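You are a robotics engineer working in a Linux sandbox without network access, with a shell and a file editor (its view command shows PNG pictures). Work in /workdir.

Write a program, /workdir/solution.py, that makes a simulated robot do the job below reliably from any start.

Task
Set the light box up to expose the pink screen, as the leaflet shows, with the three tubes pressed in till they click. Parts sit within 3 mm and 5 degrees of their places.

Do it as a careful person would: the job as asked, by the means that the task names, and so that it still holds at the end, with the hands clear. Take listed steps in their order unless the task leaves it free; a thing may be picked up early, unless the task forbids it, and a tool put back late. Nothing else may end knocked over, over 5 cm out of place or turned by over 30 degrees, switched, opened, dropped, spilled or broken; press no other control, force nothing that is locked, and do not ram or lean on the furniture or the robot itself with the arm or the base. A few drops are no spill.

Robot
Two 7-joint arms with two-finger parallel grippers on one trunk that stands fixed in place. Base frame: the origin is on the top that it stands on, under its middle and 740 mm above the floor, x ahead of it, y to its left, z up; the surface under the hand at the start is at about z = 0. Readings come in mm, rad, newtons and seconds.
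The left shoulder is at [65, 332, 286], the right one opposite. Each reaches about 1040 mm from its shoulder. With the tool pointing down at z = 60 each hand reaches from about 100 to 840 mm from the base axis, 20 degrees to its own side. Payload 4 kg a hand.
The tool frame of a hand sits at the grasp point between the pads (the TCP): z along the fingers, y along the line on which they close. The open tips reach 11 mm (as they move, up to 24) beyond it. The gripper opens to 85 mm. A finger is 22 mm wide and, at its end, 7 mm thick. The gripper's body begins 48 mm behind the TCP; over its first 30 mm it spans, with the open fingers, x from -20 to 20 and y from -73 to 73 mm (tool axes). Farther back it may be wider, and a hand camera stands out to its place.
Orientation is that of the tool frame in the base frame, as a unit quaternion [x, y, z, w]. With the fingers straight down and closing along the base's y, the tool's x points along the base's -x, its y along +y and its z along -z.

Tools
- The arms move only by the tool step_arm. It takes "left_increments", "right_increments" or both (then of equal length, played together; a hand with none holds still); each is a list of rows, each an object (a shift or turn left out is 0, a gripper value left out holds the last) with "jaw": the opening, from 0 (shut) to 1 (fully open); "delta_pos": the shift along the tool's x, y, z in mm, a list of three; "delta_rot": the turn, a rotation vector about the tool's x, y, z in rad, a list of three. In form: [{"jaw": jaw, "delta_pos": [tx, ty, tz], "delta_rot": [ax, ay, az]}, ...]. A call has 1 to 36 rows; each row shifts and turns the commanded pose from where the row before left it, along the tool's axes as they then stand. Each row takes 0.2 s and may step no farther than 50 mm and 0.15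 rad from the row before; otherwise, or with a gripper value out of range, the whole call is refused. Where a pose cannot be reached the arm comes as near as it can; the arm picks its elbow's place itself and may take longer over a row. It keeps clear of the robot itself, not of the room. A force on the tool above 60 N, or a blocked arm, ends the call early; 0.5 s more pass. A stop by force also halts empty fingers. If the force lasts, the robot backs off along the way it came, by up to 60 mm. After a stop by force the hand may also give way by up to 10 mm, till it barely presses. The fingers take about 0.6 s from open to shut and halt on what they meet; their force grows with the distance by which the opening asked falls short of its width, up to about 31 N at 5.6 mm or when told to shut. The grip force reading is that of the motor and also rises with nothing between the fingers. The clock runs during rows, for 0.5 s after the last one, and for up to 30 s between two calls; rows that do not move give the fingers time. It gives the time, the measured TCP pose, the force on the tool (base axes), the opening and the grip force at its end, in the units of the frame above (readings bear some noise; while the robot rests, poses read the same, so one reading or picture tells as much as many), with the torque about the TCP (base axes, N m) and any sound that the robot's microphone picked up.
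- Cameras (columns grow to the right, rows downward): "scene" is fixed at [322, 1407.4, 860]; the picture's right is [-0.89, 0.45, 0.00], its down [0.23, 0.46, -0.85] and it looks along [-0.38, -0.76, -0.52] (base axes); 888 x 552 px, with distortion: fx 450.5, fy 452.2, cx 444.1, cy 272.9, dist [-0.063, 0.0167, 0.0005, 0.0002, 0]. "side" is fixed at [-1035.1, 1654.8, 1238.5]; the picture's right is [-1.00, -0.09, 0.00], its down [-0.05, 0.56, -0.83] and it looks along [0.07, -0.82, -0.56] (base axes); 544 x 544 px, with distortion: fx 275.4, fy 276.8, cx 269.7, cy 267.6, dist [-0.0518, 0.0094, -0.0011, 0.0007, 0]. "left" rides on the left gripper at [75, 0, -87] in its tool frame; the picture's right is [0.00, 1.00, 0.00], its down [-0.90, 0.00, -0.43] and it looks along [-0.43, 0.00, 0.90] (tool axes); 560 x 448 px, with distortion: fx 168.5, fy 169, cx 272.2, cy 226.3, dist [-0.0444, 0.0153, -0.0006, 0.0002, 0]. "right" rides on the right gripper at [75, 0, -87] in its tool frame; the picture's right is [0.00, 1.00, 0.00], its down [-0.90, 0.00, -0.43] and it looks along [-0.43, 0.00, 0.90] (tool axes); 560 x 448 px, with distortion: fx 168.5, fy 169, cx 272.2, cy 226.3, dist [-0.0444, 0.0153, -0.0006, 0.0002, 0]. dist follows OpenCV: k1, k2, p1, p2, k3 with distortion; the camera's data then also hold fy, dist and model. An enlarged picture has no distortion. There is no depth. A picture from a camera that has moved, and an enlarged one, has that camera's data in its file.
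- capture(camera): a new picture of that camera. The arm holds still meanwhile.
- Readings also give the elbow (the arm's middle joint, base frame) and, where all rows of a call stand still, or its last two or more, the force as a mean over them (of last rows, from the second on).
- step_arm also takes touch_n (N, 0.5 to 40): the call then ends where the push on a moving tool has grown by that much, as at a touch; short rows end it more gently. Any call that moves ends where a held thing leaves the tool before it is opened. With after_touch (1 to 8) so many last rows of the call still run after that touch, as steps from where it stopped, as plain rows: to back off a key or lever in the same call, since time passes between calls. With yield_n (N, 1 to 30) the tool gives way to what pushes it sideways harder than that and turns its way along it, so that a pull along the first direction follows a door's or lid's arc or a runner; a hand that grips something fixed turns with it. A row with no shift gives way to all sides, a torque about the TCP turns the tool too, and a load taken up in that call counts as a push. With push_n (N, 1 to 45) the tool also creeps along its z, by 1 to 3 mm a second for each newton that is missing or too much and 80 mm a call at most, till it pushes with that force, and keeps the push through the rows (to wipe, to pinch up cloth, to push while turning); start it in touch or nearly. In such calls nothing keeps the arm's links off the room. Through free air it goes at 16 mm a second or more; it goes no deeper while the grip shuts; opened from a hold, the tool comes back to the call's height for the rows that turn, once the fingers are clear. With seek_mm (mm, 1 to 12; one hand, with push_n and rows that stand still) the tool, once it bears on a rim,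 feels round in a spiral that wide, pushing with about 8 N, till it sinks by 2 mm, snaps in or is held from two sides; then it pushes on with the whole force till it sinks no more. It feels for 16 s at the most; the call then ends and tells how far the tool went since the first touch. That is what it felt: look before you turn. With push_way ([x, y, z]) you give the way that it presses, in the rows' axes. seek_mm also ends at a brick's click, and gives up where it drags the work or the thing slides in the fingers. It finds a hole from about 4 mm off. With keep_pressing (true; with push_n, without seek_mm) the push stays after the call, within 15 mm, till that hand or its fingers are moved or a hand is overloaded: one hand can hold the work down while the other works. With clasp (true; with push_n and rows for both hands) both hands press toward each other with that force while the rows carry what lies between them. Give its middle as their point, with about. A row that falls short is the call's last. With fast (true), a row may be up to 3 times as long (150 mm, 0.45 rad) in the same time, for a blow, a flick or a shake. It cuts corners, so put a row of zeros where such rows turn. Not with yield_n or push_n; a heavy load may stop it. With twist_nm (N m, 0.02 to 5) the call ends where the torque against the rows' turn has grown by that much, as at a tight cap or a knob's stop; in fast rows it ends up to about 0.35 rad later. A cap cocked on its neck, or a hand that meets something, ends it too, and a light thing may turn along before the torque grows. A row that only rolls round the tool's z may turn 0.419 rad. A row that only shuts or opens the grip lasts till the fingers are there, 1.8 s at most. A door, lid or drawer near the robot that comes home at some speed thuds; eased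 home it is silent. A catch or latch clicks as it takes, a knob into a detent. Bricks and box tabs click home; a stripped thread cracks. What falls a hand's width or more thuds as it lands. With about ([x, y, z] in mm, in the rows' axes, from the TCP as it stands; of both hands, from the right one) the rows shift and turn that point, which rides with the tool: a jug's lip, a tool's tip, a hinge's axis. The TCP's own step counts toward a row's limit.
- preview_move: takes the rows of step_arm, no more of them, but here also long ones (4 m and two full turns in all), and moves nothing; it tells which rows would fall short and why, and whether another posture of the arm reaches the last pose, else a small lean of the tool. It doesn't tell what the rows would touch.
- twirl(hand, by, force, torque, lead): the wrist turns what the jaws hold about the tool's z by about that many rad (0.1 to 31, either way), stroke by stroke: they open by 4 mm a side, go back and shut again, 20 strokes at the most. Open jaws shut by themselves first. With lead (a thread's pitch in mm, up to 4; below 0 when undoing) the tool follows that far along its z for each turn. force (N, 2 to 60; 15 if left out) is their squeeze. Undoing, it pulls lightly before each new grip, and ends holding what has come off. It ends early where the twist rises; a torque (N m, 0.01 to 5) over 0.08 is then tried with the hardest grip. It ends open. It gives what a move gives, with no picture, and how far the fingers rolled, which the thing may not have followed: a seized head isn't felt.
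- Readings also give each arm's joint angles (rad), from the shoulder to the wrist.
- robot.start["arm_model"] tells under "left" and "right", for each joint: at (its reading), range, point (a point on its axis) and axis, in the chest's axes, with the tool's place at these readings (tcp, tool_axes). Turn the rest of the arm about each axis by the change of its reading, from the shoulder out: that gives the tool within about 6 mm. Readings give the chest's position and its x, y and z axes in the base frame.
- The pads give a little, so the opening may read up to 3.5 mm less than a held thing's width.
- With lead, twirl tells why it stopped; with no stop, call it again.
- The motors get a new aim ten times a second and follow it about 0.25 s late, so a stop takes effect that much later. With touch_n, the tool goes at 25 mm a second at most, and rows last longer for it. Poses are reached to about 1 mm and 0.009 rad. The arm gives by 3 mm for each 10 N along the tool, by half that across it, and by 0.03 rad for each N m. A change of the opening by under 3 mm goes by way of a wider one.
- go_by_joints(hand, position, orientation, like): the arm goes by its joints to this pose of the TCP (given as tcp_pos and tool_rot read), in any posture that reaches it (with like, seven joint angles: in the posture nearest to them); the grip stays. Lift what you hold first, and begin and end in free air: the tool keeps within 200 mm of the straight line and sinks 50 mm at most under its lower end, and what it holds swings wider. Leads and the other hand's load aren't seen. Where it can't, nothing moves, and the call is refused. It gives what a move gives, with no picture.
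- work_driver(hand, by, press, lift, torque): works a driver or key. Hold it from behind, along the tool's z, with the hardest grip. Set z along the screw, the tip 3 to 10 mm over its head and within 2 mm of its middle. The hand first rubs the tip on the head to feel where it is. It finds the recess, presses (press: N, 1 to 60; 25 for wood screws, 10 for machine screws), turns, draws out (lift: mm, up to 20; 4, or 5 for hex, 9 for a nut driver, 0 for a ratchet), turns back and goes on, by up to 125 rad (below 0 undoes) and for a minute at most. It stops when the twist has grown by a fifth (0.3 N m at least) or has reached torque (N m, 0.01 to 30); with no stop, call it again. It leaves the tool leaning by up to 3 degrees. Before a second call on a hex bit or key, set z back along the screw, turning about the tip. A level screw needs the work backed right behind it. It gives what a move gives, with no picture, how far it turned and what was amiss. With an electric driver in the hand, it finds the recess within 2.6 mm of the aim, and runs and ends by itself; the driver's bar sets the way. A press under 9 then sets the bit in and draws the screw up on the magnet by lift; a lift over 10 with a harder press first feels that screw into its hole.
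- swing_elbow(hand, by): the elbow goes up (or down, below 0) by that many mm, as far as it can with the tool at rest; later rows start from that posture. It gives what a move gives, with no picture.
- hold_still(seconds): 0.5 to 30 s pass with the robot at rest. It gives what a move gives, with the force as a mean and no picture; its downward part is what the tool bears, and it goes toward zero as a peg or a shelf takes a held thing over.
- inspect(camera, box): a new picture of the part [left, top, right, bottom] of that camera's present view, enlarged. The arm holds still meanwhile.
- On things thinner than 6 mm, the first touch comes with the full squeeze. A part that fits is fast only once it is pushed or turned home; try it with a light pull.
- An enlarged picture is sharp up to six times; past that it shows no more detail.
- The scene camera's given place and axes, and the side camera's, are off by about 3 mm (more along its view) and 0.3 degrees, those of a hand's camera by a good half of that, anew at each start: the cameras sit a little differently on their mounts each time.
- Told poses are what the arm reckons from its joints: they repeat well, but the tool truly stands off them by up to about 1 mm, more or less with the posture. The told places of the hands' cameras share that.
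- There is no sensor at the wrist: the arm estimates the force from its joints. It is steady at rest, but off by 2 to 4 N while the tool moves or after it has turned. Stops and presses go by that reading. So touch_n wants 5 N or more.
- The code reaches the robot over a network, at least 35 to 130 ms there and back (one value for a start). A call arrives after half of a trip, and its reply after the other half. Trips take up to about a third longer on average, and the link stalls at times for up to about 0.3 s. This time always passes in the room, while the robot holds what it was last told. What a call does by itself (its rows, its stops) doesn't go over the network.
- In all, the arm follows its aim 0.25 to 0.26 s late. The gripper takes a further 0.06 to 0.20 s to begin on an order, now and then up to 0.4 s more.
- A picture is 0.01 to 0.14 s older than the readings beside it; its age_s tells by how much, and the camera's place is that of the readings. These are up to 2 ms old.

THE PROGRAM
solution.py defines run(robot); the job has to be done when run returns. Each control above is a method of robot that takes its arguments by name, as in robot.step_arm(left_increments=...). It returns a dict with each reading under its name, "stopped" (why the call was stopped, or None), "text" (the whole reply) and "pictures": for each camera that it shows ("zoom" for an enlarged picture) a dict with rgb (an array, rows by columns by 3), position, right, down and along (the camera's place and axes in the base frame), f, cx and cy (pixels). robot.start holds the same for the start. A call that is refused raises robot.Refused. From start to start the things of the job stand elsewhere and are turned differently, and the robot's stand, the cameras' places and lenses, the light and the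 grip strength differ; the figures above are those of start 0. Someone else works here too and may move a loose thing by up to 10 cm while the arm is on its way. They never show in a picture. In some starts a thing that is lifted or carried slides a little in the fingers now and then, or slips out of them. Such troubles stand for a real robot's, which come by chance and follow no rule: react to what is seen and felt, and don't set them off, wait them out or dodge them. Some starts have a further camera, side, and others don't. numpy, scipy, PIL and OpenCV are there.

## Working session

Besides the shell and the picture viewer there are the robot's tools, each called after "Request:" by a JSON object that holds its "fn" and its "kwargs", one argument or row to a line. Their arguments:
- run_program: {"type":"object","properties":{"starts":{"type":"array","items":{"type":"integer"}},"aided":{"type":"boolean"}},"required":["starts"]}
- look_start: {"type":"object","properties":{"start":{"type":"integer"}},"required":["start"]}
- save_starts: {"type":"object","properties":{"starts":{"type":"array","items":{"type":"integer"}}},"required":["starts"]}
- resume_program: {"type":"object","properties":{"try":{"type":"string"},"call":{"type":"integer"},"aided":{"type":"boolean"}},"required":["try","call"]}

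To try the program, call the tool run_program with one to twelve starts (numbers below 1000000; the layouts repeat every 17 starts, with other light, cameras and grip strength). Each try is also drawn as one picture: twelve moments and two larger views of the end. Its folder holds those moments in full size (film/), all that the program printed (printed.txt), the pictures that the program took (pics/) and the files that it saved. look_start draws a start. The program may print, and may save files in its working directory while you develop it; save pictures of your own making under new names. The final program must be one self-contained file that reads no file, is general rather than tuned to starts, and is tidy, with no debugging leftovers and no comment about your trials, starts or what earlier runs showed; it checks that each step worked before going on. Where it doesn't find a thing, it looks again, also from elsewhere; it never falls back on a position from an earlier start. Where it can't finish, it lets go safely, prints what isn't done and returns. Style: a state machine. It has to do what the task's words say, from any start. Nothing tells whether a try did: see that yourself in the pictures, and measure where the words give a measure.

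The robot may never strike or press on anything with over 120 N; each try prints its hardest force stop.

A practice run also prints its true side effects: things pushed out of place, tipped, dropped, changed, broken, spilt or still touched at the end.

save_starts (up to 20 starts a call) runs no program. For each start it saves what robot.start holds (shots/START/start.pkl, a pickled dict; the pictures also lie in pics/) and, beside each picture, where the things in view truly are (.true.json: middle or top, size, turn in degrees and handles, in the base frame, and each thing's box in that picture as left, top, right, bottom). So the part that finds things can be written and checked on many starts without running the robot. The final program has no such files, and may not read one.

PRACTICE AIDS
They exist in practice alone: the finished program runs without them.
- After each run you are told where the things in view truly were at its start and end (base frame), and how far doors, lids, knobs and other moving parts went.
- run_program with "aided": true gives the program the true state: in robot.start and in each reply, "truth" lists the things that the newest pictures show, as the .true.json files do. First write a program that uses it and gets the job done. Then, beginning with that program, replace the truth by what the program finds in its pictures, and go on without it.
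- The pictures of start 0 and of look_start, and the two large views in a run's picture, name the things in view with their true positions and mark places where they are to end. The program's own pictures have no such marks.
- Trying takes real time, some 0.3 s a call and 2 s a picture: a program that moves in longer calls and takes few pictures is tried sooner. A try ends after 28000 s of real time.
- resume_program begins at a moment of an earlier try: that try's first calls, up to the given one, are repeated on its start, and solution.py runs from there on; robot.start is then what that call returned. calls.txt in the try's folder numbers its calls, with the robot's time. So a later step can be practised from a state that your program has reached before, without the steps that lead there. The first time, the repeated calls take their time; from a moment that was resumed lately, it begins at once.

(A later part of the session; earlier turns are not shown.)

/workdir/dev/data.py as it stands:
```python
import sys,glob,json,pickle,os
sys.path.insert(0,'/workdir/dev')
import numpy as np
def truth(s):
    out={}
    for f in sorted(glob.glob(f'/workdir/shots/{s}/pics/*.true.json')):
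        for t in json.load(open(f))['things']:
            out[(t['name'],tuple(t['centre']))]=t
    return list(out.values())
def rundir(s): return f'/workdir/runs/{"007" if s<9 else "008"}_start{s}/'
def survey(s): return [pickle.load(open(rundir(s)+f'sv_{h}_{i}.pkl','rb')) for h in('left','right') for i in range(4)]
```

```bash
cd /workdir; cat src/p4_planning.py src/p5_arm.py
```

```text
# ---------------------------------------------------------------- reach and clearance

def posture(hand, tool):
    """The arm's joint angles for that tool pose with the elbow up, or None if out of reach."""
    side = 1 if hand == "left" else -1
    wrist = apply(tool, -309.5 * Z) - (60, side * 330, 286)
    span, heading = np.linalg.norm(wrist), np.arctan2(wrist[1], wrist[0])
    if not 255 < span < 718:
        return None
    elbow = np.arccos((span ** 2 - 420 ** 2 - 314 ** 2) / (2 * 420 * 314))
    shoulder = np.arccos(wrist[2] / span) - np.arctan2(314 * np.sin(elbow), 420 + 314 * np.cos(elbow))
    rest = (turn(Z, heading) @ turn(Y, shoulder + elbow))[:3, :3].T @ tool[:3, :3]
    return np.array([-side * heading, shoulder, 0, elbow, side * np.arctan2(rest[1, 2], rest[0, 2]),
                     np.arccos(rest[2, 2].clip(-1, 1)), side * np.arctan2(-rest[2, 1], rest[2, 0])])


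def strain(hand, tool):
    """How awkward that pose is for the arm: 0 with all joints free, infinite at their limits."""
    joints = posture(hand, tool)
    if joints is None:
        return np.inf
    nearness = np.array([ramp(abs(joints[0]), 1.7, 2.6), ramp(joints[3], 2.25, 2.5), ramp(joints[3], 0.9, 0.3),
                         ramp(abs(joints[4]), 1.0, 2.4), ramp(joints[5], 0.45, 0.12), ramp(joints[5], 1.7, 2.0),
                         ramp(abs(joints[6]), 2.3, 2.85)])
    return np.inf if nearness.max() >= 1 else 2 * (nearness ** 2).sum()


@lru_cache(maxsize=64)
def hand_points(opening):
    """Points all over the hand and wrist in the tool frame, and the room that each needs."""
    tip = finger_reach(opening)
    camera_parts = [((-56, -33), (-17, 17), (-122, -85)), ((40, 99), (-20, 20), (-140, -82)),
                    ((0, 80), (-46, 46), (-165, -140))]
    points = np.concatenate([grid(*block, step=4.5 if block[2][1] > tip - 10 else 13)
                             for block in gripper_blocks(opening) + camera_parts])
    wrist = -np.arange(125, 340, 20)[:, None] * Z
    room = np.r_[np.minimum(0.8 + 0.05 * (tip - points[:, 2]), 6), np.full(len(wrist), 48)]
    return np.r_[points, wrist], room


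def room_around(points, things, needed=0.0):
    """The least room that these points have to spare over the table and beside the things."""
    gaps = [points[:, 2]] + [thing.distance(points) for thing in things]
    return float((np.min(gaps, 0) - needed).min())


def hand_room(tool, opening, things):
    points, room = hand_points(round(opening))
    return room_around(apply(tool, points), things, room)


def raised(pose, height):
    return shift(z=height) @ pose


def backed_off(tool, distance):
    return tool @ shift(z=-distance)


def sweep(start, goal, long_way, timing, bulge):
    """Poses from start to goal; the tool turns about the vertical the short or the long way."""
    *_, z, w = Rotation.from_matrix(goal[:3, :3] @ start[:3, :3].T).as_quat(canonical=True)
    yaw = 2 * np.arctan2(z, w)
    yaw -= np.copysign(2 * np.pi, yaw) * long_way
    unturned = turn(Z, -yaw) @ goal
    distance, angle = gap_between(start, goal)
    poses = []
    for share in np.linspace(0, 1, int(max((distance + bulge) / 20, max(angle, abs(yaw)) / 0.1)) + 2):
        turned = np.interp(share, (0, 0.5, 1), (0, timing, 1))
        pose = turn(Z, yaw * turned) @ blend(start, unturned, turned)
        pose[:3, 3] = start[:3, 3] + share * (goal[:3, 3] - start[:3, 3]) + bulge * np.sin(np.pi * share) * X
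        poses.append(pose)
    return poses


def route(hand, start, goal, opening, things, load=None):
    """Poses that lead the hand to goal, low but well clear of all things, or None.

    load is the held thing in the tool frame. Near the ends, less room is asked where they have less.
    """
    def room(tool):
        spare = hand_room(tool, opening, things)
        return spare if load is None else min(spare, room_around(apply(tool @ load.pose, load.shape.skin), things))

    def clear(tool):
        eased = [spare - 2 + 0.1 * np.linalg.norm(tool[:2, 3] - end[:2, 3]) for end, spare in at_ends]
        return room(tool) > min(12.0, *eased)

    at_ends = [(start, room(start)), (goal, room(goal))]
    for extra in (0, 25, 50, 80, 120, 170):
        ends = [raised(pose, max(0, min(start[2, 3], goal[2, 3]) + extra - pose[2, 3])) for pose in (start, goal)]
        for bulge, timing, long_way in itertools.product((0, 80, 170, -70), (0.5, 0.1, 0.9), (0, 1)):
            poses = sweep(*ends, long_way, timing, bulge)
            if all(strain(hand, pose) < np.inf for pose in poses[2:]) and all(map(clear, poses)):
                return poses + [goal]
    return None


# ---------------------------------------------------------------- grips

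Grip = namedtuple("Grip", "cost pose width opening")
Plan = namedtuple("Plan", "cost hand grip goal")
HOVER, LIFT = 70.0, 30.0


def grip_at(cost, point, yaw, depth, width, gap, pitch=0, roll=0):
    """A grip whose fingertips end depth beyond a point of the part; angles in degrees."""
    pose = (shift(*point) @ turn(Z, np.radians(yaw)) @ turn(Y, np.radians(180 + pitch)) @ turn(X, np.radians(roll))
            @ shift(z=depth - finger_reach(width)))
    return Grip(cost + (pitch / 16) ** 2 + (roll / 10) ** 2, pose, width, width + 2 * gap)


def deepest(depth, pitch):
    """The depth at which a leaning fingertip's lower corner goes that deep."""
    return (depth - 11 * abs(np.sin(np.radians(pitch)))) / np.cos(np.radians(pitch))


@lru_cache(maxsize=None)
def grips_for(shape):
    """The ways to hold a part, the best first."""
    gaps = ((8, 0), (3.5, 1))
    if shape is TUBE:
        grips = [grip_at((x / 22) ** 2 + 0.8 * (5.5 - depth) + extra, (x, 0, 0), yaw, deepest(depth, pitch), 15, gap, pitch, roll)
                 for x in (0, 12, -12, 24, -24, 38, -38, 52, -52, 64, -64) for yaw in (0, 180) for depth in (5.5, 3)
                 for pitch in (0, 12, -12, 24, -24, 38, -38) for roll in (0, 12, -12) for gap, extra in gaps]
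    elif shape is RING:
        grips = [grip_at(0.2 * (11 - depth) + extra, (0, 0, 17), yaw, deepest(depth, pitch), 42, gap, pitch)
                 for yaw in range(0, 360, 15) for depth in (11, 4) for pitch in (0, 15, -15, 30, -30, 45, -45)
                 for gap, extra in gaps]
    elif shape is PAD:
        grips = [grip_at(0.3 * (1 - side * np.cos(np.radians(yaw))) + extra, (side * PEG_X, 0, PEG_TOP - 15), yaw,
                         deepest(17, pitch), 15.4, gap, pitch)
                 for side in (1, -1) for yaw in range(0, 360, 30) for pitch in (0, 15, -15, 30, -30) for gap, extra in gaps]
    else:
        bar, width, depth = (79, 12, 9.7) if shape is GLASS else (61.5, 20, 11.3)
        grips = [grip_at((x / 12) ** 2 + extra + 0.5 * (shape is GLASS and side < 0), (x, side * bar, shape.top), yaw,
                         deepest(depth, pitch), width, gap, pitch)
                 for side in (1, -1) for yaw in (0, 180) for x in (0, 12, -12, 25, -25)
                 for pitch in (0, 12, -12, 24, -24) for gap, extra in gaps]
    return sorted(grips, key=lambda grip: grip.cost)


def rolled_upright(pose, down=-Z):
    """A tube's pose rolled about its length so that its z is as opposed to down as it can be."""
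    side = unit(np.cross(pose[:3, 0], down))
    return make_pose(np.stack([pose[:3, 0], side, np.cross(pose[:3, 0], side)], 1), pose[:3, 3])


def alike_poses(shape, pose):
    """The poses in which the part lies just as it does at pose."""
    yaws = range(0, 360, 30) if shape is RING else (0,) if shape in (GLASS, BOX) else (0, 180)
    return [pose @ turn(Z, np.radians(yaw)) for yaw in yaws]


def tool_for(shape, goal, grip_pose):
    """The tool's pose that brings a part held so to goal; a tube is rolled till the tool stands upright."""
    if shape is TUBE:
        goal = goal @ inverse(rolled_upright(np.eye(4), grip_pose[:3, 2]))
    return goal @ grip_pose


def visit_cost(hand, tool, opening, things, rises):
    """How awkward it is to come to that tool pose and to leave it; infinite if the hand cannot."""
    poses = [tool, backed_off(tool, HOVER), raised(tool, rises)]
    cost = max(strain(hand, pose) for pose in poses)
    if cost == np.inf:
        return cost
    for pose in poses + [raised(tool, rises / 2)]:
        if hand_room(pose, opening, things) < 0:
            return np.inf
    beside = min(hand_room(raised(tool, 2) @ shift(*way), opening, things) for way in (2 * X + 2 * Y, -2 * X - 2 * Y))
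    return cost + 1.5 * (beside < 0)


def best_goal(hand, part, grip, goals, things, budget):
    """The cheapest (cost, pose) within the budget of the goals to which the part can be carried in that grip."""
    best = (budget, None)
    lifted, load = raised(part.pose @ grip.pose, LIFT), Thing(part.shape, inverse(grip.pose))
    for cost, goal in goals:
        tool = tool_for(part.shape, goal, grip.pose)
        cost += visit_cost(hand, tool, grip.width + 8, things, HOVER) if cost < best[0] else 0
        if cost < best[0] and route(hand, lifted, raised(tool, HOVER), grip.width, things, load):
            best = (cost, goal)
    return best


def plan_move(part, goals, others, ready=None, shunned=()):
    """The best hand, grip and goal for moving the part to one of the (cost, pose) goals, or None.

    The ready hand is preferred. Grips near a shunned (hand, tool pose), where something went wrong, cost more.
    """
    best = Plan(np.inf, None, None, None)
    for grip in grips_for(part.shape):
        if grip.cost >= best.cost:
            break
        tool = part.pose @ grip.pose
        alike = [hand for hand, pose in shunned if np.all(np.less(gap_between(tool, pose), (20, 0.5)))]
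        for hand, side in zip(HANDS, (1, -1)):
            cost = grip.cost + 1.5 * alike.count(hand) + 0.4 * (hand != ready) + max(0, -side * tool[1, 3] / 300)
            cost += visit_cost(hand, tool, grip.opening, [part, *others], LIFT) if cost < best.cost else 0
            if cost < best.cost - 0.05:
                extra, goal = best_goal(hand, part, grip, goals, others, best.cost - cost)
                best = best if goal is None else Plan(cost + extra, hand, grip, goal)
    return best if best.hand else None


def staging_goals(part, others):
    """(cost, pose) places on the bare table where the part can be put down to be gripped anew."""
    goals = []
    for x, y, yaw in itertools.product(range(170, 500, 40), range(-240, 361, 40), range(0, 360, 45)):
        pose = shift(x, y, 8 if part.shape is TUBE else 0) @ turn(Z, np.radians(yaw))
        room = min(thing.distance(apply(pose, part.shape.skin[::3])).min() for thing in others)
        if room > 15:
            goals.append((np.linalg.norm(pose[:3, 3] - part.position) / 300 + 3 * ramp(room, 50, 15), pose))
    return sorted(goals, key=lambda goal: goal[0])[:40]


def plan_push(tube, others):
    """(hand, start, end) of the best push with shut fingers that slides a hemmed-in tube along its length."""
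    flat = shift(*tube.position) @ turn(Z, yaw_of(tube.pose))
    best = (np.inf, None)
    for way, length in itertools.product((1, -1), (60, 110)):
        slide = [shift(*(share * way * length * flat[:3, 0])) for share in np.linspace(0, 1, 6)]
        tall = [thing for thing in others if thing.shape not in (TUBE_BOARD, PAD_BOARD)]
        if min(thing.distance(apply(step @ tube.pose, TUBE.skin)).min() for step in slide for thing in tall) < -1.5:
            continue
        free = room_around(apply(slide[-1] @ raised(tube.pose, 60), [(0, 0, -60), (way * 30, 0, -60)]) + (0, 0, 20), tall)
        for hand, yaw, aside, roll in itertools.product(HANDS, (0, 90, 180, 270), (0, 5, -5, 9, -9), (0, 10, -10)):
            behind = 72 + (11 if yaw % 180 == 0 else 13) + 5
            start = flat @ turn(X, np.radians(roll)) @ grip_at(0, (-way * behind, aside, 0), yaw, 3, 0, 0).pose
            cost = abs(aside) / 5 + abs(roll) / 10 + (yaw % 180 > 0) - free / 10 + length / 200
            if cost < best[0]:
                cost += max(visit_cost(hand, step @ start, 0, others, LIFT) for step in slide)
                best = min(best, (cost, (hand, start, slide[-1] @ start)), key=lambda pair: pair[0])
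    return best[1]


# ---------------------------------------------------------------- one arm

GIVE = 0.5                            # mm that a pressing hand gives for each newton


class Arm:
    """Moves one hand, works its gripper and takes pictures with its camera."""

    def __init__(self, robot, hand):
        self.robot, self.hand = robot, hand
        self.mount = NOMINAL_MOUNT
        self.parked = False
        self.reply = robot.start
        self.clicked = False          # whether a click was heard, and no pop since

    def reading(self, name):
        return self.reply[f"{self.hand}_{name}"]

    @property
    def pose(self):
        return make_pose(Rotation.from_quat(self.reading("tool_rot")).as_matrix(), self.reading("tcp_pos"))

    @property
    def width(self):
        return self.reading("width")

    @property
    def push(self):
        """The upward force on the tool."""
        return self.reading("contact_force")[2]

    def ask(self, control, **arguments):
        """The reply of one of the robot's controls, with note taken of the sounds in it."""
        try:
            reply = getattr(self.robot, control)(**arguments)
        except self.robot.Refused as refusal:
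            raise Trouble(f"{control} was refused: {refusal}") from refusal
        heard = " ".join(line for line in reply["text"].splitlines() if line.startswith("heard"))
        for sound in re.findall("snap|click|pop", heard):
            self.clicked = sound != "pop"
        return reply

    def call(self, control, **arguments):
        """Runs a control that gives readings; tells why it was stopped, if it was."""
        self.reply = self.ask(control, **arguments)
        return self.reply["stopped"]

    def rest(self):
        self.call("hold_still", seconds=0.5)

    def follow(self, poses, step=25.0, **guard):
        """Leads the tool through the poses; tells whether a guard's touch ended that early."""
        rows, last = [], self.pose
        for pose in poses:
            distance, angle = gap_between(last, pose)
            count = int(np.ceil(max(distance / step, angle / 0.14) - 1e-3))
            for part in [blend(last, pose, (k + 1) / count) for k in range(count)]:
                rows.append({"delta_pos": apply(inverse(last), part[:3, 3]).tolist(),
                             "delta_rot": rotation_between(last, part).tolist()})
                last = part
        self.parked = False
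        for first in range(0, len(rows), 36):
            increments = {f"{self.hand}_increments": rows[first:first + 36]}
            if len(poses) > 2 and "fall short" in self.ask("preview_move", **increments)["text"]:
                raise Trouble(f"the {self.hand} arm cannot follow that way")
            stopped = self.call("step_arm", **increments, **guard)
            if stopped and guard and "as much as was asked" in stopped:
                return True
            if stopped:
                raise Trouble(stopped)
        return False

    def go(self, *poses, within=1.5):
        """Moves through free air and makes sure that the tool arrives at the last pose."""
        self.follow(poses)
        for _ in range(3):
            distance, angle = gap_between(self.pose, poses[-1])
            if distance < within and angle < within / 100:
                return
            if distance > 25 or angle > 0.2:
                break
            self.follow(poses[-1:])
        distance, angle = gap_between(self.pose, poses[-1])
        if distance > 3 or angle > 0.03:
            raise Trouble(f"the {self.hand} hand fell {distance:.0f} mm and {np.degrees(angle):.0f} degrees short")

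    def feel(self, goal, force=6.0):
        """Moves slowly toward goal till the push grows by that force; gives the way that is left."""
        self.follow([goal], step=3.0, touch_n=force)
        return gap_between(self.pose, goal)[0]

    def ease(self, rest_push):
        """Draws back till the tool no longer presses on what is under it."""
        self.follow([raised(self.pose, GIVE * np.clip(self.push - rest_push, 0, 30))])

    def jump(self, goal):
        """Goes by the joints to a pose high over the table, with the elbow up."""
        joints = posture(self.hand, goal)
        self.parked = False
        stopped = self.call("go_by_joints", hand=self.hand, position=goal[:3, 3].tolist(),
                            orientation=Rotation.from_matrix(goal[:3, :3]).as_quat().tolist(),
                            **({} if joints is None else {"like": joints.tolist()}))
        if stopped or gap_between(self.pose, goal)[0] > 8:
            raise Trouble(stopped or f"the {self.hand} hand was held up on its way")

    def set_jaws(self, opening):
        if abs(opening - self.width) > 1 or opening == 0:
            self.call("step_arm", **{f"{self.hand}_increments": [{"jaw": float(np.clip(opening / 85, 0, 1))}] * 2})

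    def picture(self):
        self.rest()
        return self.ask("capture", camera=self.hand)["pictures"][self.hand]

    def look(self, closely_at=None):
        """A view from where the hand is, and an enlarged one of the points closely_at if given."""
        views = [View(self.picture(), self.pose, self.mount, self.width)]
        points = [] if closely_at is None else closely_at[views[0].shows(closely_at)]
        if len(points):
            pixels = views[0].pixels(points)
            low, high = (pixels.min(0) - 14).clip(0), np.minimum(pixels.max(0) + 14, views[0].rgb.shape[1::-1])
            zoom = self.ask("inspect", camera=self.hand, box=[int(value) for value in (*low, *high)])
            views.append(View(zoom["pictures"]["zoom"], self.pose, self.mount, self.width))
        return views
```

```bash
cd /workdir; cat src/p6_job.py
```

```text
# ---------------------------------------------------------------- the job

# A step of the leaflet: the part, what it goes on, its seats there, and the height above a seat at which they first meet.
Step = namedtuple("Step", "shape base seats entry")
STEPS = [Step(TUBE, BOX, [shift(0, row, CLIP_HEIGHT) for row in CLIP_ROWS], 21.0),
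         Step(GLASS, BOX, [shift(z=RIM)], PIN_TOP - RIM),
         Step(SCREEN, GLASS, [shift(z=PANE_TOP)], GLASS.top - PANE_TOP),
         Step(PAD, SCREEN, [shift(z=MESH_TOP)], SCREEN.top - MESH_TOP),
         Step(RING, PAD, [shift(x, 0, PAD_TOP) for x in (PEG_X, -PEG_X)], PEG_TOP - PAD_TOP)]
PARTS = [step.shape for step in STEPS]
BOARDS = [TUBE_BOARD, PAD_BOARD]

# For each thing: how many there are, the usual height of its origin, and how far a first guess at its pose may be off.
Sought = namedtuple("Sought", "count level spread")
SOUGHT = {BOX: Sought(1, 0, (3, 3, 1, 0.3, 0.3, 2)),
          GLASS: Sought(1, 6, (3, 3, 4, 2, 2, 2)),
          SCREEN: Sought(1, 6, (3, 3, 4, 2.5, 2.5, 2)),
          PAD: Sought(1, 5, (3, 3, 4, 3.5, 3.5, 3)),
          TUBE: Sought(3, 12, (3, 3, 4, 0, 4, 3)),
          RING: Sought(2, 4, (4, 4, 4, 12, 12, 0)),
          PAD_BOARD: Sought(1, 0, (4, 4, 0.3, 0, 0, 2)),
          TUBE_BOARD: Sought(1, 0, (4, 4, 0.3, 0, 0, 2)),
          LEAFLET: Sought(1, 0, (8, 8, 0.3, 0, 0, 2))}
BELIEVABLE = 0.25
MOST_SETBACKS = 10

HIGH = 250.0                          # from this height on, a hand may go by its joints
PARKS = {"left": pointing_down(80, 545, 340, np.pi), "right": pointing_down(80, -545, 340, np.pi)}


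def survey_poses(hand, visit):
    """Where a hand looks from; each further visit is from other places."""
    side = 1 if hand == "left" else -1
    x, y, z = ((350, 0, 290), (290, 60, 290), (420, -60, 290))[visit % 3]
    along = [pointing_down(x, side * (y + offset), z, -side * np.pi / 2) for offset in (20, 220, 420)]
    return along + [pointing_down(x - 90, side * (y + 130), z, np.pi)]


def tidied(shape, pose):
    """A measured pose with a tube's roll taken out, and not sunk into the table."""
    pose = rolled_upright(pose) if shape is TUBE else pose
    return raised(pose, max(0, -0.7 - apply(pose, shape.skin)[:, 2].min()))


def search(shape, views, area, others, levels, guesses=()):
    """The shape's believable poses in the area, the best first, without its known twins."""
    count, _, spread = SOUGHT[shape]
    poses = [pose for level in levels for pose in likely_poses(shape, views, area, level, 2 + 2 * count)]
    poses += [pose @ turn(Z, np.pi) for pose in poses if shape in (BOX, GLASS)]
    found = [confirm(Thing(shape, pose), views, spread, others) for pose in [*guesses, *poses]]
    kept = []
    for thing in sorted(found, key=lambda thing: -thing.score):
        points = apply(thing.pose, shape.skin)
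        twins = [twin for twin in kept + others if twin.shape is shape]
        if thing.score > BELIEVABLE and all(twin.distance(points).min() > -3.5 for twin in twins):
            kept.append(Thing(shape, tidied(shape, thing.pose), thing.score))
    return kept


def search_boards(views, others):
    """The two boards, which look much alike: the best pair that lies apart, else the best one."""
    found = [search(shape, views, TABLE_AREA, others, [0]) for shape in BOARDS]
    choices = [[a, b] for a, b in itertools.product(*found) if gap_between(a.pose, b.pose)[0] > 200]
    choices += [boards[:1] for boards in found]
    return max(choices, key=lambda boards: sum(thing.score for thing in boards))


def misfit(shape, pose, seat):
    """How far a part is from a seat: sideways and in height (mm), and in angle (degrees)."""
    local = inverse(seat) @ pose
    if shape is RING:
        angle = tilt_of(local)
    elif shape is TUBE:
        angle = np.arccos(min(1.0, abs(local[0, 0])))
    else:
        angle = min(gap_between(alike, local)[1] for alike in alike_poses(shape, np.eye(4)))
    return np.hypot(local[0, 3], local[1, 3]), abs(local[2, 3]), np.degrees(angle)


def sits_in(part, seat):
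    return bool(np.all(np.less(misfit(part.shape, part.pose, seat), (3.0, 3.0, 5.0 if part.shape is RING else 2.0))))


class Job:
    """The state machine. Each state is a method that gives the next state, or None at the end."""

    def __init__(self, robot):
        self.arms = {hand: Arm(robot, hand) for hand in HANDS}
        self.arm = self.arms["right"]
        self.things = [Thing(STAND, np.eye(4))]
        self.seated = {}              # part -> index of its seat
        self.setbacks = 0             # since the last part was seated
        self.surveys = 0
        self.shunned = []             # the (hand, tool pose) of each grip tried since then
        self.step = STEPS[0]
        self.part = self.plan = None
        self.staging = False          # whether the part goes to the table instead of its seat
        self.held = None              # the held part in the tool frame
        self.origin = None            # where the held part lay
        self.rest_push = 0.0          # the force reading while the held part touches nothing
        self.tries = 0                # at seating the held part

    def run(self):
        state = self.survey
        while state and self.setbacks < MOST_SETBACKS:
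            try:
                state = state()
            except Trouble as trouble:
                print(f"{state.__name__}: {trouble}")
                self.setbacks += 1
                state = self.recover
        self.finish()

    # ---- what is known

    def all_of(self, shape):
        return [thing for thing in self.things if thing.shape is shape]

    def others(self, *things):
        return [thing for thing in self.things if thing not in things]

    @property
    def base(self):
        return self.all_of(self.step.base)[0]

    @property
    def stack(self):
        return self.all_of(BOX) + list(self.seated)

    def move_stack(self, base_pose):
        """Takes the base to lie at that pose, with all that is fitted under and in it."""
        change = base_pose @ inverse(self.base.pose)
        for thing in self.stack:
            thing.pose = change @ thing.pose

    def free_seats(self):
        taken = [seat for part, seat in self.seated.items() if part.shape is self.step.shape]
        return {index: self.base.pose @ seat for index, seat in enumerate(self.step.seats) if index not in taken}

    def find_again(self, thing, views):
        """A thing's pose, sought at and around its last place."""
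        reach = 125 + np.hypot(*thing.shape.bounds[:2, 1])
        area = [(middle - reach, middle + reach) for middle in thing.position[:2]]
        found = search(thing.shape, views, area, self.others(thing), [thing.position[2]], [thing.pose])
        if not found:
            raise Trouble(f"the {thing.shape.name} is not in sight")
        return min(alike_poses(thing.shape, found[0].pose), key=lambda pose: gap_between(pose, thing.pose)[1])

    def holds_part(self):
        return self.held is not None and -5 < self.arm.width - self.plan.grip.width < 3

    def measure_held(self, views):
        """Measures how the part lies in the fingers, between whose pads it can slide and turn; tells if it could."""
        arm, held = self.arm, self.held
        if not self.holds_part():
            raise Trouble(f"the {held.shape.name} has left the fingers")
        guess = Thing(held.shape, arm.pose @ held.pose)
        pivot = inverse(held.pose) @ shift(z=finger_reach(arm.width) - 6)
        sag, swivel = {GLASS: (1.2, 0.3), SCREEN: (0.7, 0.3), PAD: (0.4, 1.0)}.get(held.shape, (0.4, 0.4))
        steady, slid = (fit(guess, views, spread, self.stack, pivot=pivot) for spread in (
            (1, 0.4, 1, sag, 1.5, swivel), (4, 0.4, 4, sag, 6, swivel * (4 if held.shape is PAD else 1))))
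        best = slid if slid.score > steady.score + 0.05 else steady
        self.part.pose = best.pose if best.score > BELIEVABLE else guess.pose
        held.pose = inverse(arm.pose) @ self.part.pose
        return best.score > BELIEVABLE

    # ---- moving

    def rise(self, arm):
        """Takes an empty hand up to where it may go by its joints."""
        if arm.pose[2, 3] < HIGH - 10:
            arm.follow([self.high_over(arm.hand, arm.pose)])

    def high_over(self, hand, tool):
        """The pose from which a hand comes down to that one: straight behind it, or else straight over it."""
        height = max(0, HIGH - tool[2, 3])
        poses = [backed_off(tool, height / max(-tool[2, 2], 0.5)), raised(tool, height)]
        return max(poses, key=lambda pose: (strain(hand, pose) < np.inf) + (hand_room(pose, 85, self.things) > 0))

    def park(self, arm):
        if not arm.parked:
            self.rise(arm)
            arm.jump(PARKS[arm.hand])
            arm.parked = True

    def take_up(self, hand):
        """Makes that hand the working one, with the other out of its way."""
        for arm in self.arms.values():
            if arm.hand != hand:
                self.park(arm)
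        self.arm = self.arms[hand]

    def travel(self, goal):
        """Takes the empty working hand to goal: a short way directly, a long one from above."""
        arm = self.arm
        near = np.all(np.less(gap_between(arm.pose, goal), (150, 0.8)))
        poses = route(arm.hand, arm.pose, goal, arm.width, self.things) if near else None
        if poses is None:
            self.rise(arm)
            arm.jump(self.high_over(arm.hand, goal))
        arm.go(*poses or [goal])

    def vantage(self, tool):
        """A pose behind and beside that one, from which the camera sees the place from another side."""
        poses = [backed_off(tool, back) @ shift(y=aside) for back in (120, 90) for aside in (55, -55)]
        usable = [pose for pose in poses if hand_room(pose, self.arm.width, self.things) > 10]
        return min(usable + [backed_off(tool, HOVER)], key=lambda pose: round(min(strain(self.arm.hand, pose), 99) / 2))

    def look_twice(self, tool):
        """Measures the part from two places behind that tool pose; tells whether it lay as expected."""
        part, expected = self.part, self.part.pose
        self.travel(self.vantage(tool))
        views = self.arm.look()
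        unmoved = gap_between(self.find_again(part, views), expected)[0] < 12
        self.travel(backed_off(tool, 45 if unmoved else 130))
        near = self.arm.look(outline(part) if unmoved else None)
        part.pose = self.find_again(part, near)
        if gap_between(part.pose, expected)[0] < 12:
            part.pose = expected
        elif unmoved:
            return False
        part.pose = self.find_again(part, views + near)
        return unmoved and gap_between(part.pose, expected)[0] < 8

    def tool_over(self, goal, height):
        return raised(tool_for(self.held.shape, goal, inverse(self.held.pose)), height)

    def carry_to(self, goal, height):
        arm = self.arm
        poses = route(arm.hand, arm.pose, self.tool_over(goal, height), arm.width, self.others(self.part), self.held)
        if poses is None:
            raise Trouble(f"no way to carry the {self.part.shape.name}")
        arm.go(*poses)

    def let_go(self):
        """Opens the fingers a little, with no load on them."""
        arm = self.arm
        arm.ease(self.rest_push + (0 if self.part.shape is TUBE else 3))
        self.part.pose = tidied(self.part.shape, arm.pose @ self.held.pose)
        self.held = None
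        arm.set_jaws(max(arm.width, self.plan.grip.width) + 9)

    def draw_back(self):
        self.arm.follow([backed_off(self.arm.pose, 24)], step=6)
        self.arm.follow([backed_off(self.arm.pose, HOVER - 24)])

    # ---- states

    def survey(self):
        """Looks over the whole table with both hands and finds the things not yet in place."""
        views = []
        for hand in sorted(HANDS, key=lambda hand: hand != self.arm.hand):
            self.take_up(hand)
            arm = self.arm
            self.rise(arm)
            arm.set_jaws(85)
            shots = []
            for pose in survey_poses(hand, self.surveys):
                arm.jump(pose)
                shots.append((arm.picture(), arm.pose))
            arm.mount = calibrate_mount([picture for picture, _ in shots])
            views += [View(picture, tool, arm.mount, arm.width) for picture, tool in shots]
        self.surveys += 1
        before, self.things = self.things, self.all_of(STAND) + (self.stack if self.seated else [])
        if self.seated:
            self.move_stack(self.find_again(self.base, views))
        for shape in [BOX, LEAFLET] + PARTS[1:-1] + [TUBE, RING]:
            wanted = SOUGHT[shape].count - len(self.all_of(shape))
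            guesses = [thing.pose for thing in before if thing.shape is shape and thing not in self.things]
            if wanted:
                self.things += search(shape, views, TABLE_AREA, self.things, [SOUGHT[shape].level], guesses)[:wanted]
        self.things += search_boards(views, self.things)
        missing = [shape.name for shape in [BOX] + PARTS if len(self.all_of(shape)) < SOUGHT[shape].count]
        if missing:
            raise Trouble("not found: " + ", ".join(missing))
        return self.choose

    def choose(self):
        """Picks the next part by the leaflet's order and plans how to move it."""
        steps = [step for step in STEPS if set(self.all_of(step.shape)) - set(self.seated)]
        if not steps:
            return None
        self.step = steps[0]
        loose = [part for part in self.all_of(self.step.shape) if part not in self.seated]
        goals = [(0.01 * index, pose) for index, seat in self.free_seats().items()
                 for pose in alike_poses(self.step.shape, seat)]
        ready = self.arm.hand
        plans = [(plan_move(part, goals, self.others(part), ready, self.shunned), part) for part in loose]
        self.staging = not any(plan for plan, _ in plans)
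        if self.staging:
            plans = [(plan_move(part, staging_goals(part, self.others(part)), self.others(part), ready, self.shunned), part)
                     for part in loose]
        plans = [(plan, part) for plan, part in plans if plan]
        self.plan, self.part = min(plans, key=lambda pair: pair[0].cost) if plans else (None, loose[0])
        if not plans:
            return self.push
        return self.sight_pins if self.part.shape is GLASS else self.approach

    def sight_pins(self):
        """Measures the box with the hand that is to bring the glass, which will hide it."""
        box, plan = self.base, self.plan
        self.take_up(plan.hand)
        self.arm.set_jaws(85)
        tool, views = plan.goal @ plan.grip.pose, []
        for pose in (self.vantage(raised(tool, 30)), backed_off(tool, HOVER)):
            self.travel(pose)
            views += self.arm.look(outline(box))
        ways = [fit(Thing(BOX, box.pose @ turn(Z, yaw)), views, SOUGHT[BOX].spread, self.others(box)) for yaw in (0, np.pi)]
        if max(way.score for way in ways) < 0.35:
            raise Trouble("the light box cannot be made out")
        if ways[1].score > ways[0].score:
            box.pose = ways[1].pose
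            self.setbacks += 1
            return self.choose
        self.plan = plan._replace(goal=ways[0].pose @ inverse(box.pose) @ plan.goal)
        self.move_stack(ways[0].pose)
        return self.approach

    def push(self):
        """Slides a tube that no grip can reach along its length."""
        part = self.part
        push = plan_push(part, self.others(part)) if part.shape is TUBE else None
        if push is None:
            raise Trouble(f"no way to get at the {part.shape.name}")
        hand, start, end = push
        self.take_up(hand)
        arm, planned_for = self.arm, part.position
        self.setbacks += 1
        arm.set_jaws(0)
        if not self.look_twice(start):
            return self.choose
        start, end = (shift(*(part.position - planned_for) * (1, 1, 0)) @ pose for pose in (start, end))
        arm.go(backed_off(start, 45))
        if arm.feel(start) > 4:
            raise Trouble("the fingers met something beside the tube")
        arm.feel(end, 8)
        part.pose = shift(*arm.pose[:3, 3] - start[:3, 3]) @ part.pose
        self.draw_back()
        self.look_twice(arm.pose)
        return self.choose

    def approach(self):
        """Brings the open hand over the part and makes sure of where the part lies."""
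        part, grip = self.part, self.plan.grip
        self.take_up(self.plan.hand)
        self.arm.set_jaws(grip.opening)
        self.shunned.append((self.plan.hand, part.pose @ grip.pose))
        as_expected = self.look_twice(part.pose @ grip.pose)
        if as_expected and visit_cost(self.arm.hand, part.pose @ grip.pose, grip.opening - 2, self.things, LIFT) < np.inf:
            return self.grip
        self.shunned.pop()
        self.setbacks += 0.5
        return self.choose

    def grip(self):
        """Lowers the fingers round the part, shuts them and lifts it."""
        arm, part, grip = self.arm, self.part, self.plan.grip
        tool = part.pose @ grip.pose
        arm.go(backed_off(tool, 32), within=0.9)
        left = arm.feel(tool)
        if left > 2.5:
            raise Trouble(f"the fingers met something {left:.0f} mm before their place")
        arm.set_jaws(0)
        if not -5 < arm.width - grip.width < 3:
            raise Trouble(f"the fingers shut to {arm.width:.1f} mm, not {grip.width:.0f}")
        in_hand = inverse(arm.pose) @ part.pose
        in_hand[1, 3] = inverse(grip.pose)[1, 3]
        self.held, self.origin, self.tries = Thing(part.shape, in_hand), part.pose, 0
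        arm.follow([raised(arm.pose, LIFT)], step=6)
        return self.carry

    def carry(self):
        """Carries the part low over the table to above its place."""
        self.measure_held(self.arm.look())
        self.carry_to(self.plan.goal, 25 if self.staging else self.step.entry + 22)
        return self.put_down if self.staging else self.align

    def put_down(self):
        """Sets the part down on the table to grip it anew."""
        self.measure_held(self.arm.look())
        self.rest_push = self.arm.push
        self.arm.feel(self.tool_over(self.plan.goal, -3), 6)
        self.let_go()
        self.draw_back()
        self.setbacks += 1
        return self.choose

    def align(self):
        """Lines the part up just over its seat, measuring both in the same pictures."""
        arm, base = self.arm, self.base
        seat = inverse(base.pose) @ self.plan.goal
        for look in range(5):
            held = Thing(self.held.shape, arm.pose @ self.held.pose)
            views = arm.look(np.r_[outline(held), outline(base)] if look else None)
            if not self.measure_held(views):
                raise Trouble(f"the {held.shape.name} cannot be made out in the fingers")
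            seen = fit(base, views, (2, 2, 0.7, 0.25, 0.25, 0.5), self.others(base))
            if seen.score < 0.3:
                raise Trouble(f"the {base.shape.name} cannot be made out")
            if self.part.shape is not GLASS:
                self.move_stack(seen.pose)
            self.plan = self.plan._replace(goal=base.pose @ seat)
            over = self.tool_over(self.plan.goal, self.step.entry + 5)
            distance, angle = gap_between(arm.pose, over)
            arm.go(over, within=0.7)
            if look and distance < 2 and angle < 0.025:
                return self.seat
        raise Trouble(f"the {self.part.shape.name} does not come to rest in the fingers")

    def seat(self):
        """Lowers the part till its seat bears it."""
        arm, part, goal = self.arm, self.part, self.plan.goal
        self.rest_push, arm.clicked = arm.push, False
        self.tries += 1
        arm.feel(self.tool_over(goal, -5), 14 if part.shape is TUBE else 7)
        self.measure_held(arm.look())
        if misfit(part.shape, part.pose, goal)[1] < 2.5:
            return self.release
        if self.tries >= 4:
            raise Trouble(f"the {part.shape.name} does not go in")
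        print(f"seat: the {part.shape.name} stopped short of its seat")
        arm.follow([raised(arm.pose, raised(goal, self.step.entry + 15)[2, 3] - part.position[2])], step=6)
        return self.align

    def release(self):
        """Lets go of the seated part; a tube has to have clicked and to stay so."""
        self.let_go()
        return self.press if self.part.shape is TUBE and not self.arm.clicked else self.check

    def press(self):
        """Takes the tube in its clips again and presses it down."""
        arm = self.arm
        self.tries += 1
        if self.tries > 7:
            raise Trouble("the tube does not click in")
        self.rest_push = arm.push
        arm.set_jaws(0)
        self.held = Thing(TUBE, inverse(arm.pose) @ self.part.pose)
        arm.follow([raised(arm.pose, -GIVE * (6 + 3 * self.tries))], step=2)
        return self.release

    def check(self):
        """Sees whether the part sits in its place."""
        arm, part, base = self.arm, self.part, self.base
        self.draw_back()
        arm.set_jaws(85)
        views = arm.look(np.r_[outline(part), outline(base)])
        self.move_stack(fit(base, views, (1, 1, 0.7, 0.25, 0.25, 0.4), self.others(base)).pose)
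        seen = fit(part, views, np.multiply(SOUGHT[part.shape].spread, 0.4), self.others(part))
        part.pose = seen.pose
        for index, seat in self.free_seats().items():
            if seen.score > 0.3 and sits_in(part, seat) and (arm.clicked or part.shape is not TUBE):
                self.seated[part], self.setbacks, self.shunned = index, 0, []
                print(f"the {part.shape.name} is in place")
                return self.choose
        raise Trouble(f"the {part.shape.name} does not sit right")

    def recover(self):
        """Empties the hand and takes it clear, to begin anew from a look over the table."""
        arm = self.arm
        arm.rest()
        if self.holds_part():
            self.put_back()
        elif self.held:
            self.part.pose, self.held = arm.pose @ self.held.pose, None
        elif arm.reading("grip_force") > 10:
            arm.set_jaws(arm.width + 9)
        self.draw_back()
        return self.survey

    def put_back(self):
        """Lays the held part down where it lay, or else right below."""
        arm = self.arm
        try:
            arm.follow([raised(arm.pose, 25)], step=6)
            self.carry_to(self.origin, 25)
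        except Trouble as trouble:
            print(f"put_back: {trouble}")
        self.rest_push = arm.push
        arm.feel(raised(arm.pose, 20 - arm.pose[2, 3]))
        self.let_go()

    def finish(self):
        """Takes both hands clear and tells what is not done."""
        for action in [self.recover] * bool(self.held) + [partial(self.park, arm) for arm in self.arms.values()]:
            try:
                action()
            except Trouble as trouble:
                print(f"finish: {trouble}")
        in_place = [part.shape for part in self.seated]
        undone = [shape.name for shape in PARTS for _ in range(SOUGHT[shape].count - in_place.count(shape))]
        print("not done: " + ", ".join(undone) if undone else "the light box is set up")


def run(robot):
    Job(robot).run()
```

```bash
cd /workdir; cat dev/tail.py dev/sum.py dev/show.py dev/lib.py; ls runs/019_start2 runs/019_start10 | head -40
```

```text
# ======== DEV ONLY
import pickle as _pk, time as _time, sys as _sys
np.set_printoptions(suppress=True,precision=1,linewidth=200)
_LOG=open('log.txt','w'); _T0=_time.process_time(); _JOB=[None]; _NV=[0]; _FITS=[]
def _log(*a): print(*a,file=_LOG,flush=True)
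def _d(t): return f'{t.shape.name} {t.position} yaw {np.degrees(yaw_of(t.pose)):.1f} tilt {np.degrees(tilt_of(t.pose) if t.shape is not TUBE else np.arcsin(t.pose[2,0])):.1f} sc {t.score:.2f}'
_vi=View.__init__
def _v(self,picture,tool,mount,opening=None):
    _vi(self,picture,tool,mount,opening); self.id=None
    if opening is not None:
        self.id=_NV[0]; _NV[0]+=1; p=dict(picture); p['rgb']=cv2.imencode('.png',p['rgb'])[1]; _pk.dump((p,tool,mount,opening),open(f'v{self.id:03d}.pkl','wb'))
View.__init__=_v
_fit=fit
def fit(thing,views,spread,others=(),**kw):
    r=_fit(thing,views,spread,others,**kw); who=_sys._getframe(1).f_code.co_name
    if who not in('confirm','calibrate_mount'):
        who=who.replace('<genexpr>','held').replace('<listcomp>','pins')
        dd=inverse(thing.pose)@r.pose
        _log(f'   fit#{len(_FITS)} {who} v{[v.id for v in views]}',_d(r),'d',dd[:3,3],np.degrees(rotation_between(thing.pose,r.pose)))
        _rec(thing,r,views,spread,others)
    return r
def _nm(sh): return 'tube board' if sh is TUBE_BOARD else 'pad board' if sh is PAD_BOARD else sh.name
def _rec(a,r,views,spread,others):
    _FITS.append((_nm(a.shape),a.pose.copy(),r.pose.copy(),[v.id for v in views],spread,[(_nm(o.shape),o.pose.copy()) for o in others])); _pk.dump(_FITS,open('fits.pkl','wb'))
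_search=search
def search(shape,views,area,others,levels,guesses=(),**k):
    r=_search(shape,views,area,others,levels,guesses,**k)
    _log(f'   search#{len(_FITS)} {_nm(shape)} v{views[0].id}-{views[-1].id}:',' | '.join(_d(t)[len(shape.name):] for t in r[:SOUGHT[shape].count+1]))
    g=Thing(shape,guesses[0] if len(guesses) else np.eye(4)); _rec(g,r[0] if r else g,views,SOUGHT[shape].spread,others); return r
_call=Arm.call
def _c(self,control,**kw):
    r=_call(self,control,**kw)
    if control!='hold_still' or 'heard' in self.reply['text']:
        rows=kw.get(self.hand+'_increments',[]); q=self.reading('joint angles')
        _log(f"  {self.reply['t']:.1f} {self.hand[0]} {control[:4]} {len(rows)}{'J' if rows and 'jaw' in rows[0] else ''}{' T%g'%kw['touch_n'] if 'touch_n' in kw else ''} {self.reading('tcp_pos')} F{self.reading('contact_force')} w{self.width} q3={q[2]:.1f} q7={q[6]:.1f} e{self.reading('elbow')[2]:.0f}",('TOUCH' if 'as much as was asked' in (r or '') else (r or '')[:200]),*[l for l in self.reply['text'].splitlines() if l.startswith('heard')])
    return r
Arm.call=_c
def _wrap(n):
    f=getattr(Job,n)
    def g(self):
        _log(f'== {n} {self.part.shape.name if self.part else ""} cpu {_time.process_time()-_T0:.0f}')
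        try: r=f(self)
        except Trouble as e: _log('!! TROUBLE',e); raise
        if n=='choose' and self.plan and r:
            p=self.plan; z=p.grip.pose[:3,2]; _log('   plan',_d(self.part),p.hand,f'cost {p.cost:.1f} at',p.grip.pose[:3,3]+24*z,f'lean {np.degrees(np.arccos(-z[2])):.0f} open {p.grip.opening}','staging' if self.staging else '',p.goal[:3,3])
        if n in('seat','check') and self.plan: _log('   misfit',np.round(misfit(self.part.shape,self.part.pose,self.plan.goal),2))
        return r
    g.__name__=n; setattr(Job,n,g)
for _n in 'survey choose push approach grip carry put_down align seat release check recover finish press sight_pins withdraw look_around'.split():
    if hasattr(Job,_n): _wrap(_n)
"""sum.py RUN : one-line digests of each start's log"""
import sys,glob,re
for d in sorted(glob.glob(f'/workdir/runs/{sys.argv[1]}_start*'),key=lambda d:int(d.split('start')[-1])):
    L=open(d+'/log.txt').read().splitlines(); out=[]
    e=min([int(m) for l in L for m in re.findall(r' e(\d+)',l)] or [0])
    F=max([max(abs(float(x)) for x in m.split(',')) for l in L for m in re.findall(r'F\[([^\]]*)\]',l)] or [0])
    st=[l.split()[1] for l in L if l.startswith('==')]
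    print(d.split('/')[-1],f'elbow>={e} F<={F}',{k:st.count(k) for k in ('survey','choose','push','put_down','align','press')},L[-1].split()[0])
    for i,l in enumerate(L):
        if 'TROUBLE' in l or 'stopped' in l or ('heard' in l and not re.search('heard: (snap|pop)$',l)): print('    ',i+1,l.strip()[:200])
"""show.py RUNDIR fitidx... -> /tmp/show.png  (guess red, result green)"""
import sys; sys.path.insert(0,'/workdir/dev')
from lib import *
SH={s.name:s for s in (BOX,TUBE,GLASS,SCREEN,PAD,RING,TUBE_BOARD,PAD_BOARD,LEAFLET,STAND)}; SH['tube board']=TUBE_BOARD; SH['pad board']=PAD_BOARD
def rundir(a): return sorted(glob.glob(f'/workdir/runs/{a}*'))[0]+'/' if '_' not in a else f'/workdir/runs/{a.replace("_","_start")}/'
def loadview(d,i):
    p,tool,mount,op=pickle.load(open(d+f'v{i:03d}.pkl','rb')); p['rgb']=cv2.imdecode(p['rgb'],1); return View(p,tool,mount,op)
def loadfit(d,k):
    n,g,r,vs,sp,ot=pickle.load(open(d+'fits.pkl','rb'))[k]
    return Thing(SH[n],g),Thing(SH[n],r),[loadview(d,i) for i in vs],sp,[Thing(SH[a],b) for a,b in ot]
if __name__=='__main__':
    d=rundir(sys.argv[1]); ims=[]
    for k in sys.argv[2:]:
        if k[0]=='v':
            v=loadview(d,int(k[1:])); im=v.rgb[:,:,::-1]; s=700/im.shape[1]; im=cv2.resize(im,None,fx=s,fy=s); cv2.putText(im,k,(5,20),0,0.7,(0,255,255),2); ims.append(im); continue
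        only=None
        if ':' in k: k,only=k.split(':'); only=[int(x) for x in only.split(',')]
        g,r,vs,sp,ot=loadfit(d,int(k))
        for j,v in enumerate(vs):
            if only is not None and j not in only and j-len(vs) not in only: continue
            px=v.pixels(apply(r.pose,r.shape.skin)); H,W=v.rgb.shape[:2]
            lo=(px.min(0)-25).clip(0,(W-40,H-40)); hi=np.minimum(np.maximum(px.max(0)+25,lo+40),(W,H))
            s=min(700/(hi[0]-lo[0]),560/(hi[1]-lo[1]),5)
            im=draw(v,[r],ot,scale=s)[int(lo[1]*s):int(hi[1]*s),int(lo[0]*s):int(hi[0]*s)].copy()
            cv2.putText(im,f'{k}:{j}',(5,20),0,0.7,(0,255,255),2); ims.append(im)
    cols=2 if len(ims)>1 else 1
    h=max(i.shape[0] for i in ims); w=max(i.shape[1] for i in ims)
    out=np.zeros((h*((len(ims)+cols-1)//cols),w*cols,3),np.uint8)
    for n,i in enumerate(ims): out[n//cols*h:n//cols*h+i.shape[0],n%cols*w:n%cols*w+i.shape[1]]=i
    cv2.imwrite('/tmp/show.png',out); print(out.shape)
import sys,glob,pickle,time
sys.path.insert(0,'/workdir/dev')
from data import *
for _f in sorted(glob.glob('/workdir/src/p*.py')): exec(compile(open(_f).read(),_f,'exec'))
NAMES={'light box':BOX,'lamp tube':TUBE,'framed film glass':GLASS,'coated screen':SCREEN,'pressure pad':PAD,'ring weight':RING,'tube board':TUBE_BOARD,'pad board':PAD_BOARD,'light box leaflet':LEAFLET}
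def toolof(p):
    h=p['hand']; st=p['state']
    return make_pose(Rotation.from_quat(st[h+'_tool_rot']).as_matrix(),st[h+'_tcp_pos'])
def survey_views(s):
    ps=survey(s); M={h:calibrate_mount([p for p in ps if p['hand']==h]) for h in HANDS}
    return [View(p,toolof(p),M[p['hand']],p['state'][p['hand']+'_width']) for p in ps],M
def true_things(T):
    out=[]
    for t in T:
        sh=NAMES.get(t['name'])
        if sh is None: continue
        c=np.array(t['centre'],float)
        if sh is not TUBE: c[2]-=np.ceil(t['size'][2]/2)
        th=Thing(sh,shift(*c)@turn(Z,np.radians(t['yaw']))); th.t=t; out.append(th)
    return out
def draw(view,things,others=(),scale=2,img=None):
    im=cv2.resize(view.rgb[:,:,::-1],None,fx=scale,fy=scale,interpolation=cv2.INTER_CUBIC) if img is None else img
    for th in things:
        e=th.shape.edges_from(apply(inverse(th.pose),view.eye)); P=apply(th.pose,e[:,0]); ok=view.shows(P,[*things,*others])
        for u in view.pixels(P[ok]): cv2.circle(im,tuple(np.rint(((u+0.5)*scale-0.5)*16).astype(int).tolist()),14,(0,255,0),-1,cv2.LINE_AA,4)
    return im
def desc(th): return f'{th.shape.name} {th.position.round(1)} yaw {np.degrees(yaw_of(th.pose)):.1f} tilt {np.degrees(tilt_of(th.pose)):.1f} sc {th.score:.2f}'
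def closeups(s,key,run='009'):
    d=f'/workdir/runs/{run}_start{s}/'
    allw=[pickle.load(open(f,'rb')) for f in sorted(glob.glob(d+'cl_*.pkl'))]
    M={h:calibrate_mount([p for p in allw if p['hand']==h][:8]) for h in HANDS}
    ps=[pickle.load(open(f,'rb')) for f in sorted(glob.glob(d+f'clz_{key}_*.pkl'))+sorted(glob.glob(f'/workdir/runs/010_start{s}/clz_{key}_*.pkl'))]
    return [View(p,toolof(p),M[p['hand']],85) for p in ps]
def detect_all(views):
    SP={BOX:(3,3,1.5,0.5,0.5,2),TUBE:(3,3,4,0,4,3),GLASS:(3,3,4,1.5,1.5,2),SCREEN:(3,3,4,2,2,2),PAD:(3,3,4,3,3,3),RING:(3,3,4,10,10,0),TUBE_BOARD:(4,4,.5,.1,.1,2),PAD_BOARD:(4,4,.5,.1,.1,2),LEAFLET:(8,8,.5,.1,.1,2)}
    return SP
def world(s):
    f=f'/tmp/world{s}.pkl'
    if not os.path.exists(f):
        views,M=survey_views(s); SP=detect_all(views); out=[]
        for t in true_things(truth(s)):
            k=confirm(t,views,SP[t.shape]); p=k.pose
            if t.shape is TUBE: p=rolled_upright(p); p[2,3]=max(p[2,3],8)
            else:
                if t.t['tilt']==0: p=t.pose
            out.append((t.t['name'],p))
        pickle.dump(out,open(f,'wb'))
    return [Thing(NAMES[n],p) for n,p in pickle.load(open(f,'rb'))]+[Thing(STAND,np.eye(4))]
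runs/019_start10:
calls.txt
film
film.png
fits.pkl
log.txt
pics
printed.txt
solution.py
v000.pkl
v001.pkl
v002.pkl
v003.pkl
v004.pkl
v005.pkl
v006.pkl
v007.pkl
v008.pkl
v009.pkl
v010.pkl
v011.pkl
v012.pkl
v013.pkl
v014.pkl
v015.pkl
v016.pkl
v017.pkl
v018.pkl
v019.pkl
v020.pkl
v021.pkl
v022.pkl
v023.pkl
v024.pkl
v025.pkl
v026.pkl
v027.pkl
v028.pkl
v029.pkl
v030.pkl
```

```bash
cd /workdir; python dev/sum.py 019 | cut -c1-220 | head -150
```

```text
019_start1 elbow>=455 F<=12.9 {'survey': 1, 'choose': 9, 'push': 0, 'put_down': 0, 'align': 8, 'press': 3} 577.2
019_start2 elbow>=506 F<=32.8 {'survey': 12, 'choose': 9, 'push': 0, 'put_down': 0, 'align': 6, 'press': 8} 1099.1
     187 235.6 r step 1 [317.2, -135.6, 63.4] F[0.5, -1.2, 0.2] w0.0 q3=-0.5 q7=0.4 e648 stopped in row 1 (right hand): the held thing left the tool; the commanded pose is now the measured one
     188 !! TROUBLE stopped in row 1 (right hand): the held thing left the tool; the commanded pose is now the measured one
     266 !! TROUBLE the tube does not sit right
     435 592.6 r step 34 [322.9, -182.5, 127.7] F[0.4, 0.5, -1.6] w0.0 q3=-0.7 q7=0.1 e680 stopped in row 30 (right hand): the held thing left the tool; the commanded pose is now the measured one
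     436 !! TROUBLE stopped in row 30 (right hand): the held thing left the tool; the commanded pose is now the measured one
     453 !! TROUBLE the film glass is not in sight
     468 !! TROUBLE the film glass is not in sight
     483 !! TROUBLE the film glass is not in sight
     498 !! TROUBLE the film glass is not in sight
     513 !! TROUBLE the film glass is not in sight
     528 !! TROUBLE the film glass is not in sight
     543 !! TROUBLE the film glass is not in sight
     558 !! TROUBLE the film glass is not in sight
     573 !! TROUBLE the film glass is not in sight
019_start6 elbow>=538 F<=16.2 {'survey': 2, 'choose': 13, 'push': 0, 'put_down': 0, 'align': 9, 'press': 3} 673.4
     284 379.4 l step 5 [424.2, -46.8, 73.7] F[1.1, 1.3, -2.3] w0.0 q3=-0.0 q7=-0.2 e591 stopped in row 5 (left hand): the held thing left the tool; the commanded pose is now the measured one
     285 !! TROUBLE stopped in row 5 (left hand): the held thing left the tool; the commanded pose is now the measured one
019_start7 elbow>=489 F<=13.6 {'survey': 1, 'choose': 10, 'push': 0, 'put_down': 1, 'align': 8, 'press': 2} 567.3
019_start10 elbow>=577 F<=21.1 {'survey': 3, 'choose': 12, 'push': 10, 'put_down': 0, 'align': 5, 'press': 2} 686.7
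     199 !! TROUBLE no way to get at the tube
     255 !! TROUBLE no way to get at the tube
019_start13 elbow>=487 F<=13.5 {'survey': 2, 'choose': 12, 'push': 0, 'put_down': 1, 'align': 8, 'press': 2} 698.4
     371 516.4 r step 5 [285.7, -488.3, 61.3] F[0.2, -1.5, -1.4] w0.0 q3=-0.0 q7=-0.5 e650 stopped in row 5 (right hand): the held thing left the tool; the commanded pose is now the measured one
     372 !! TROUBLE stopped in row 5 (right hand): the held thing left the tool; the commanded pose is now the measured one
```

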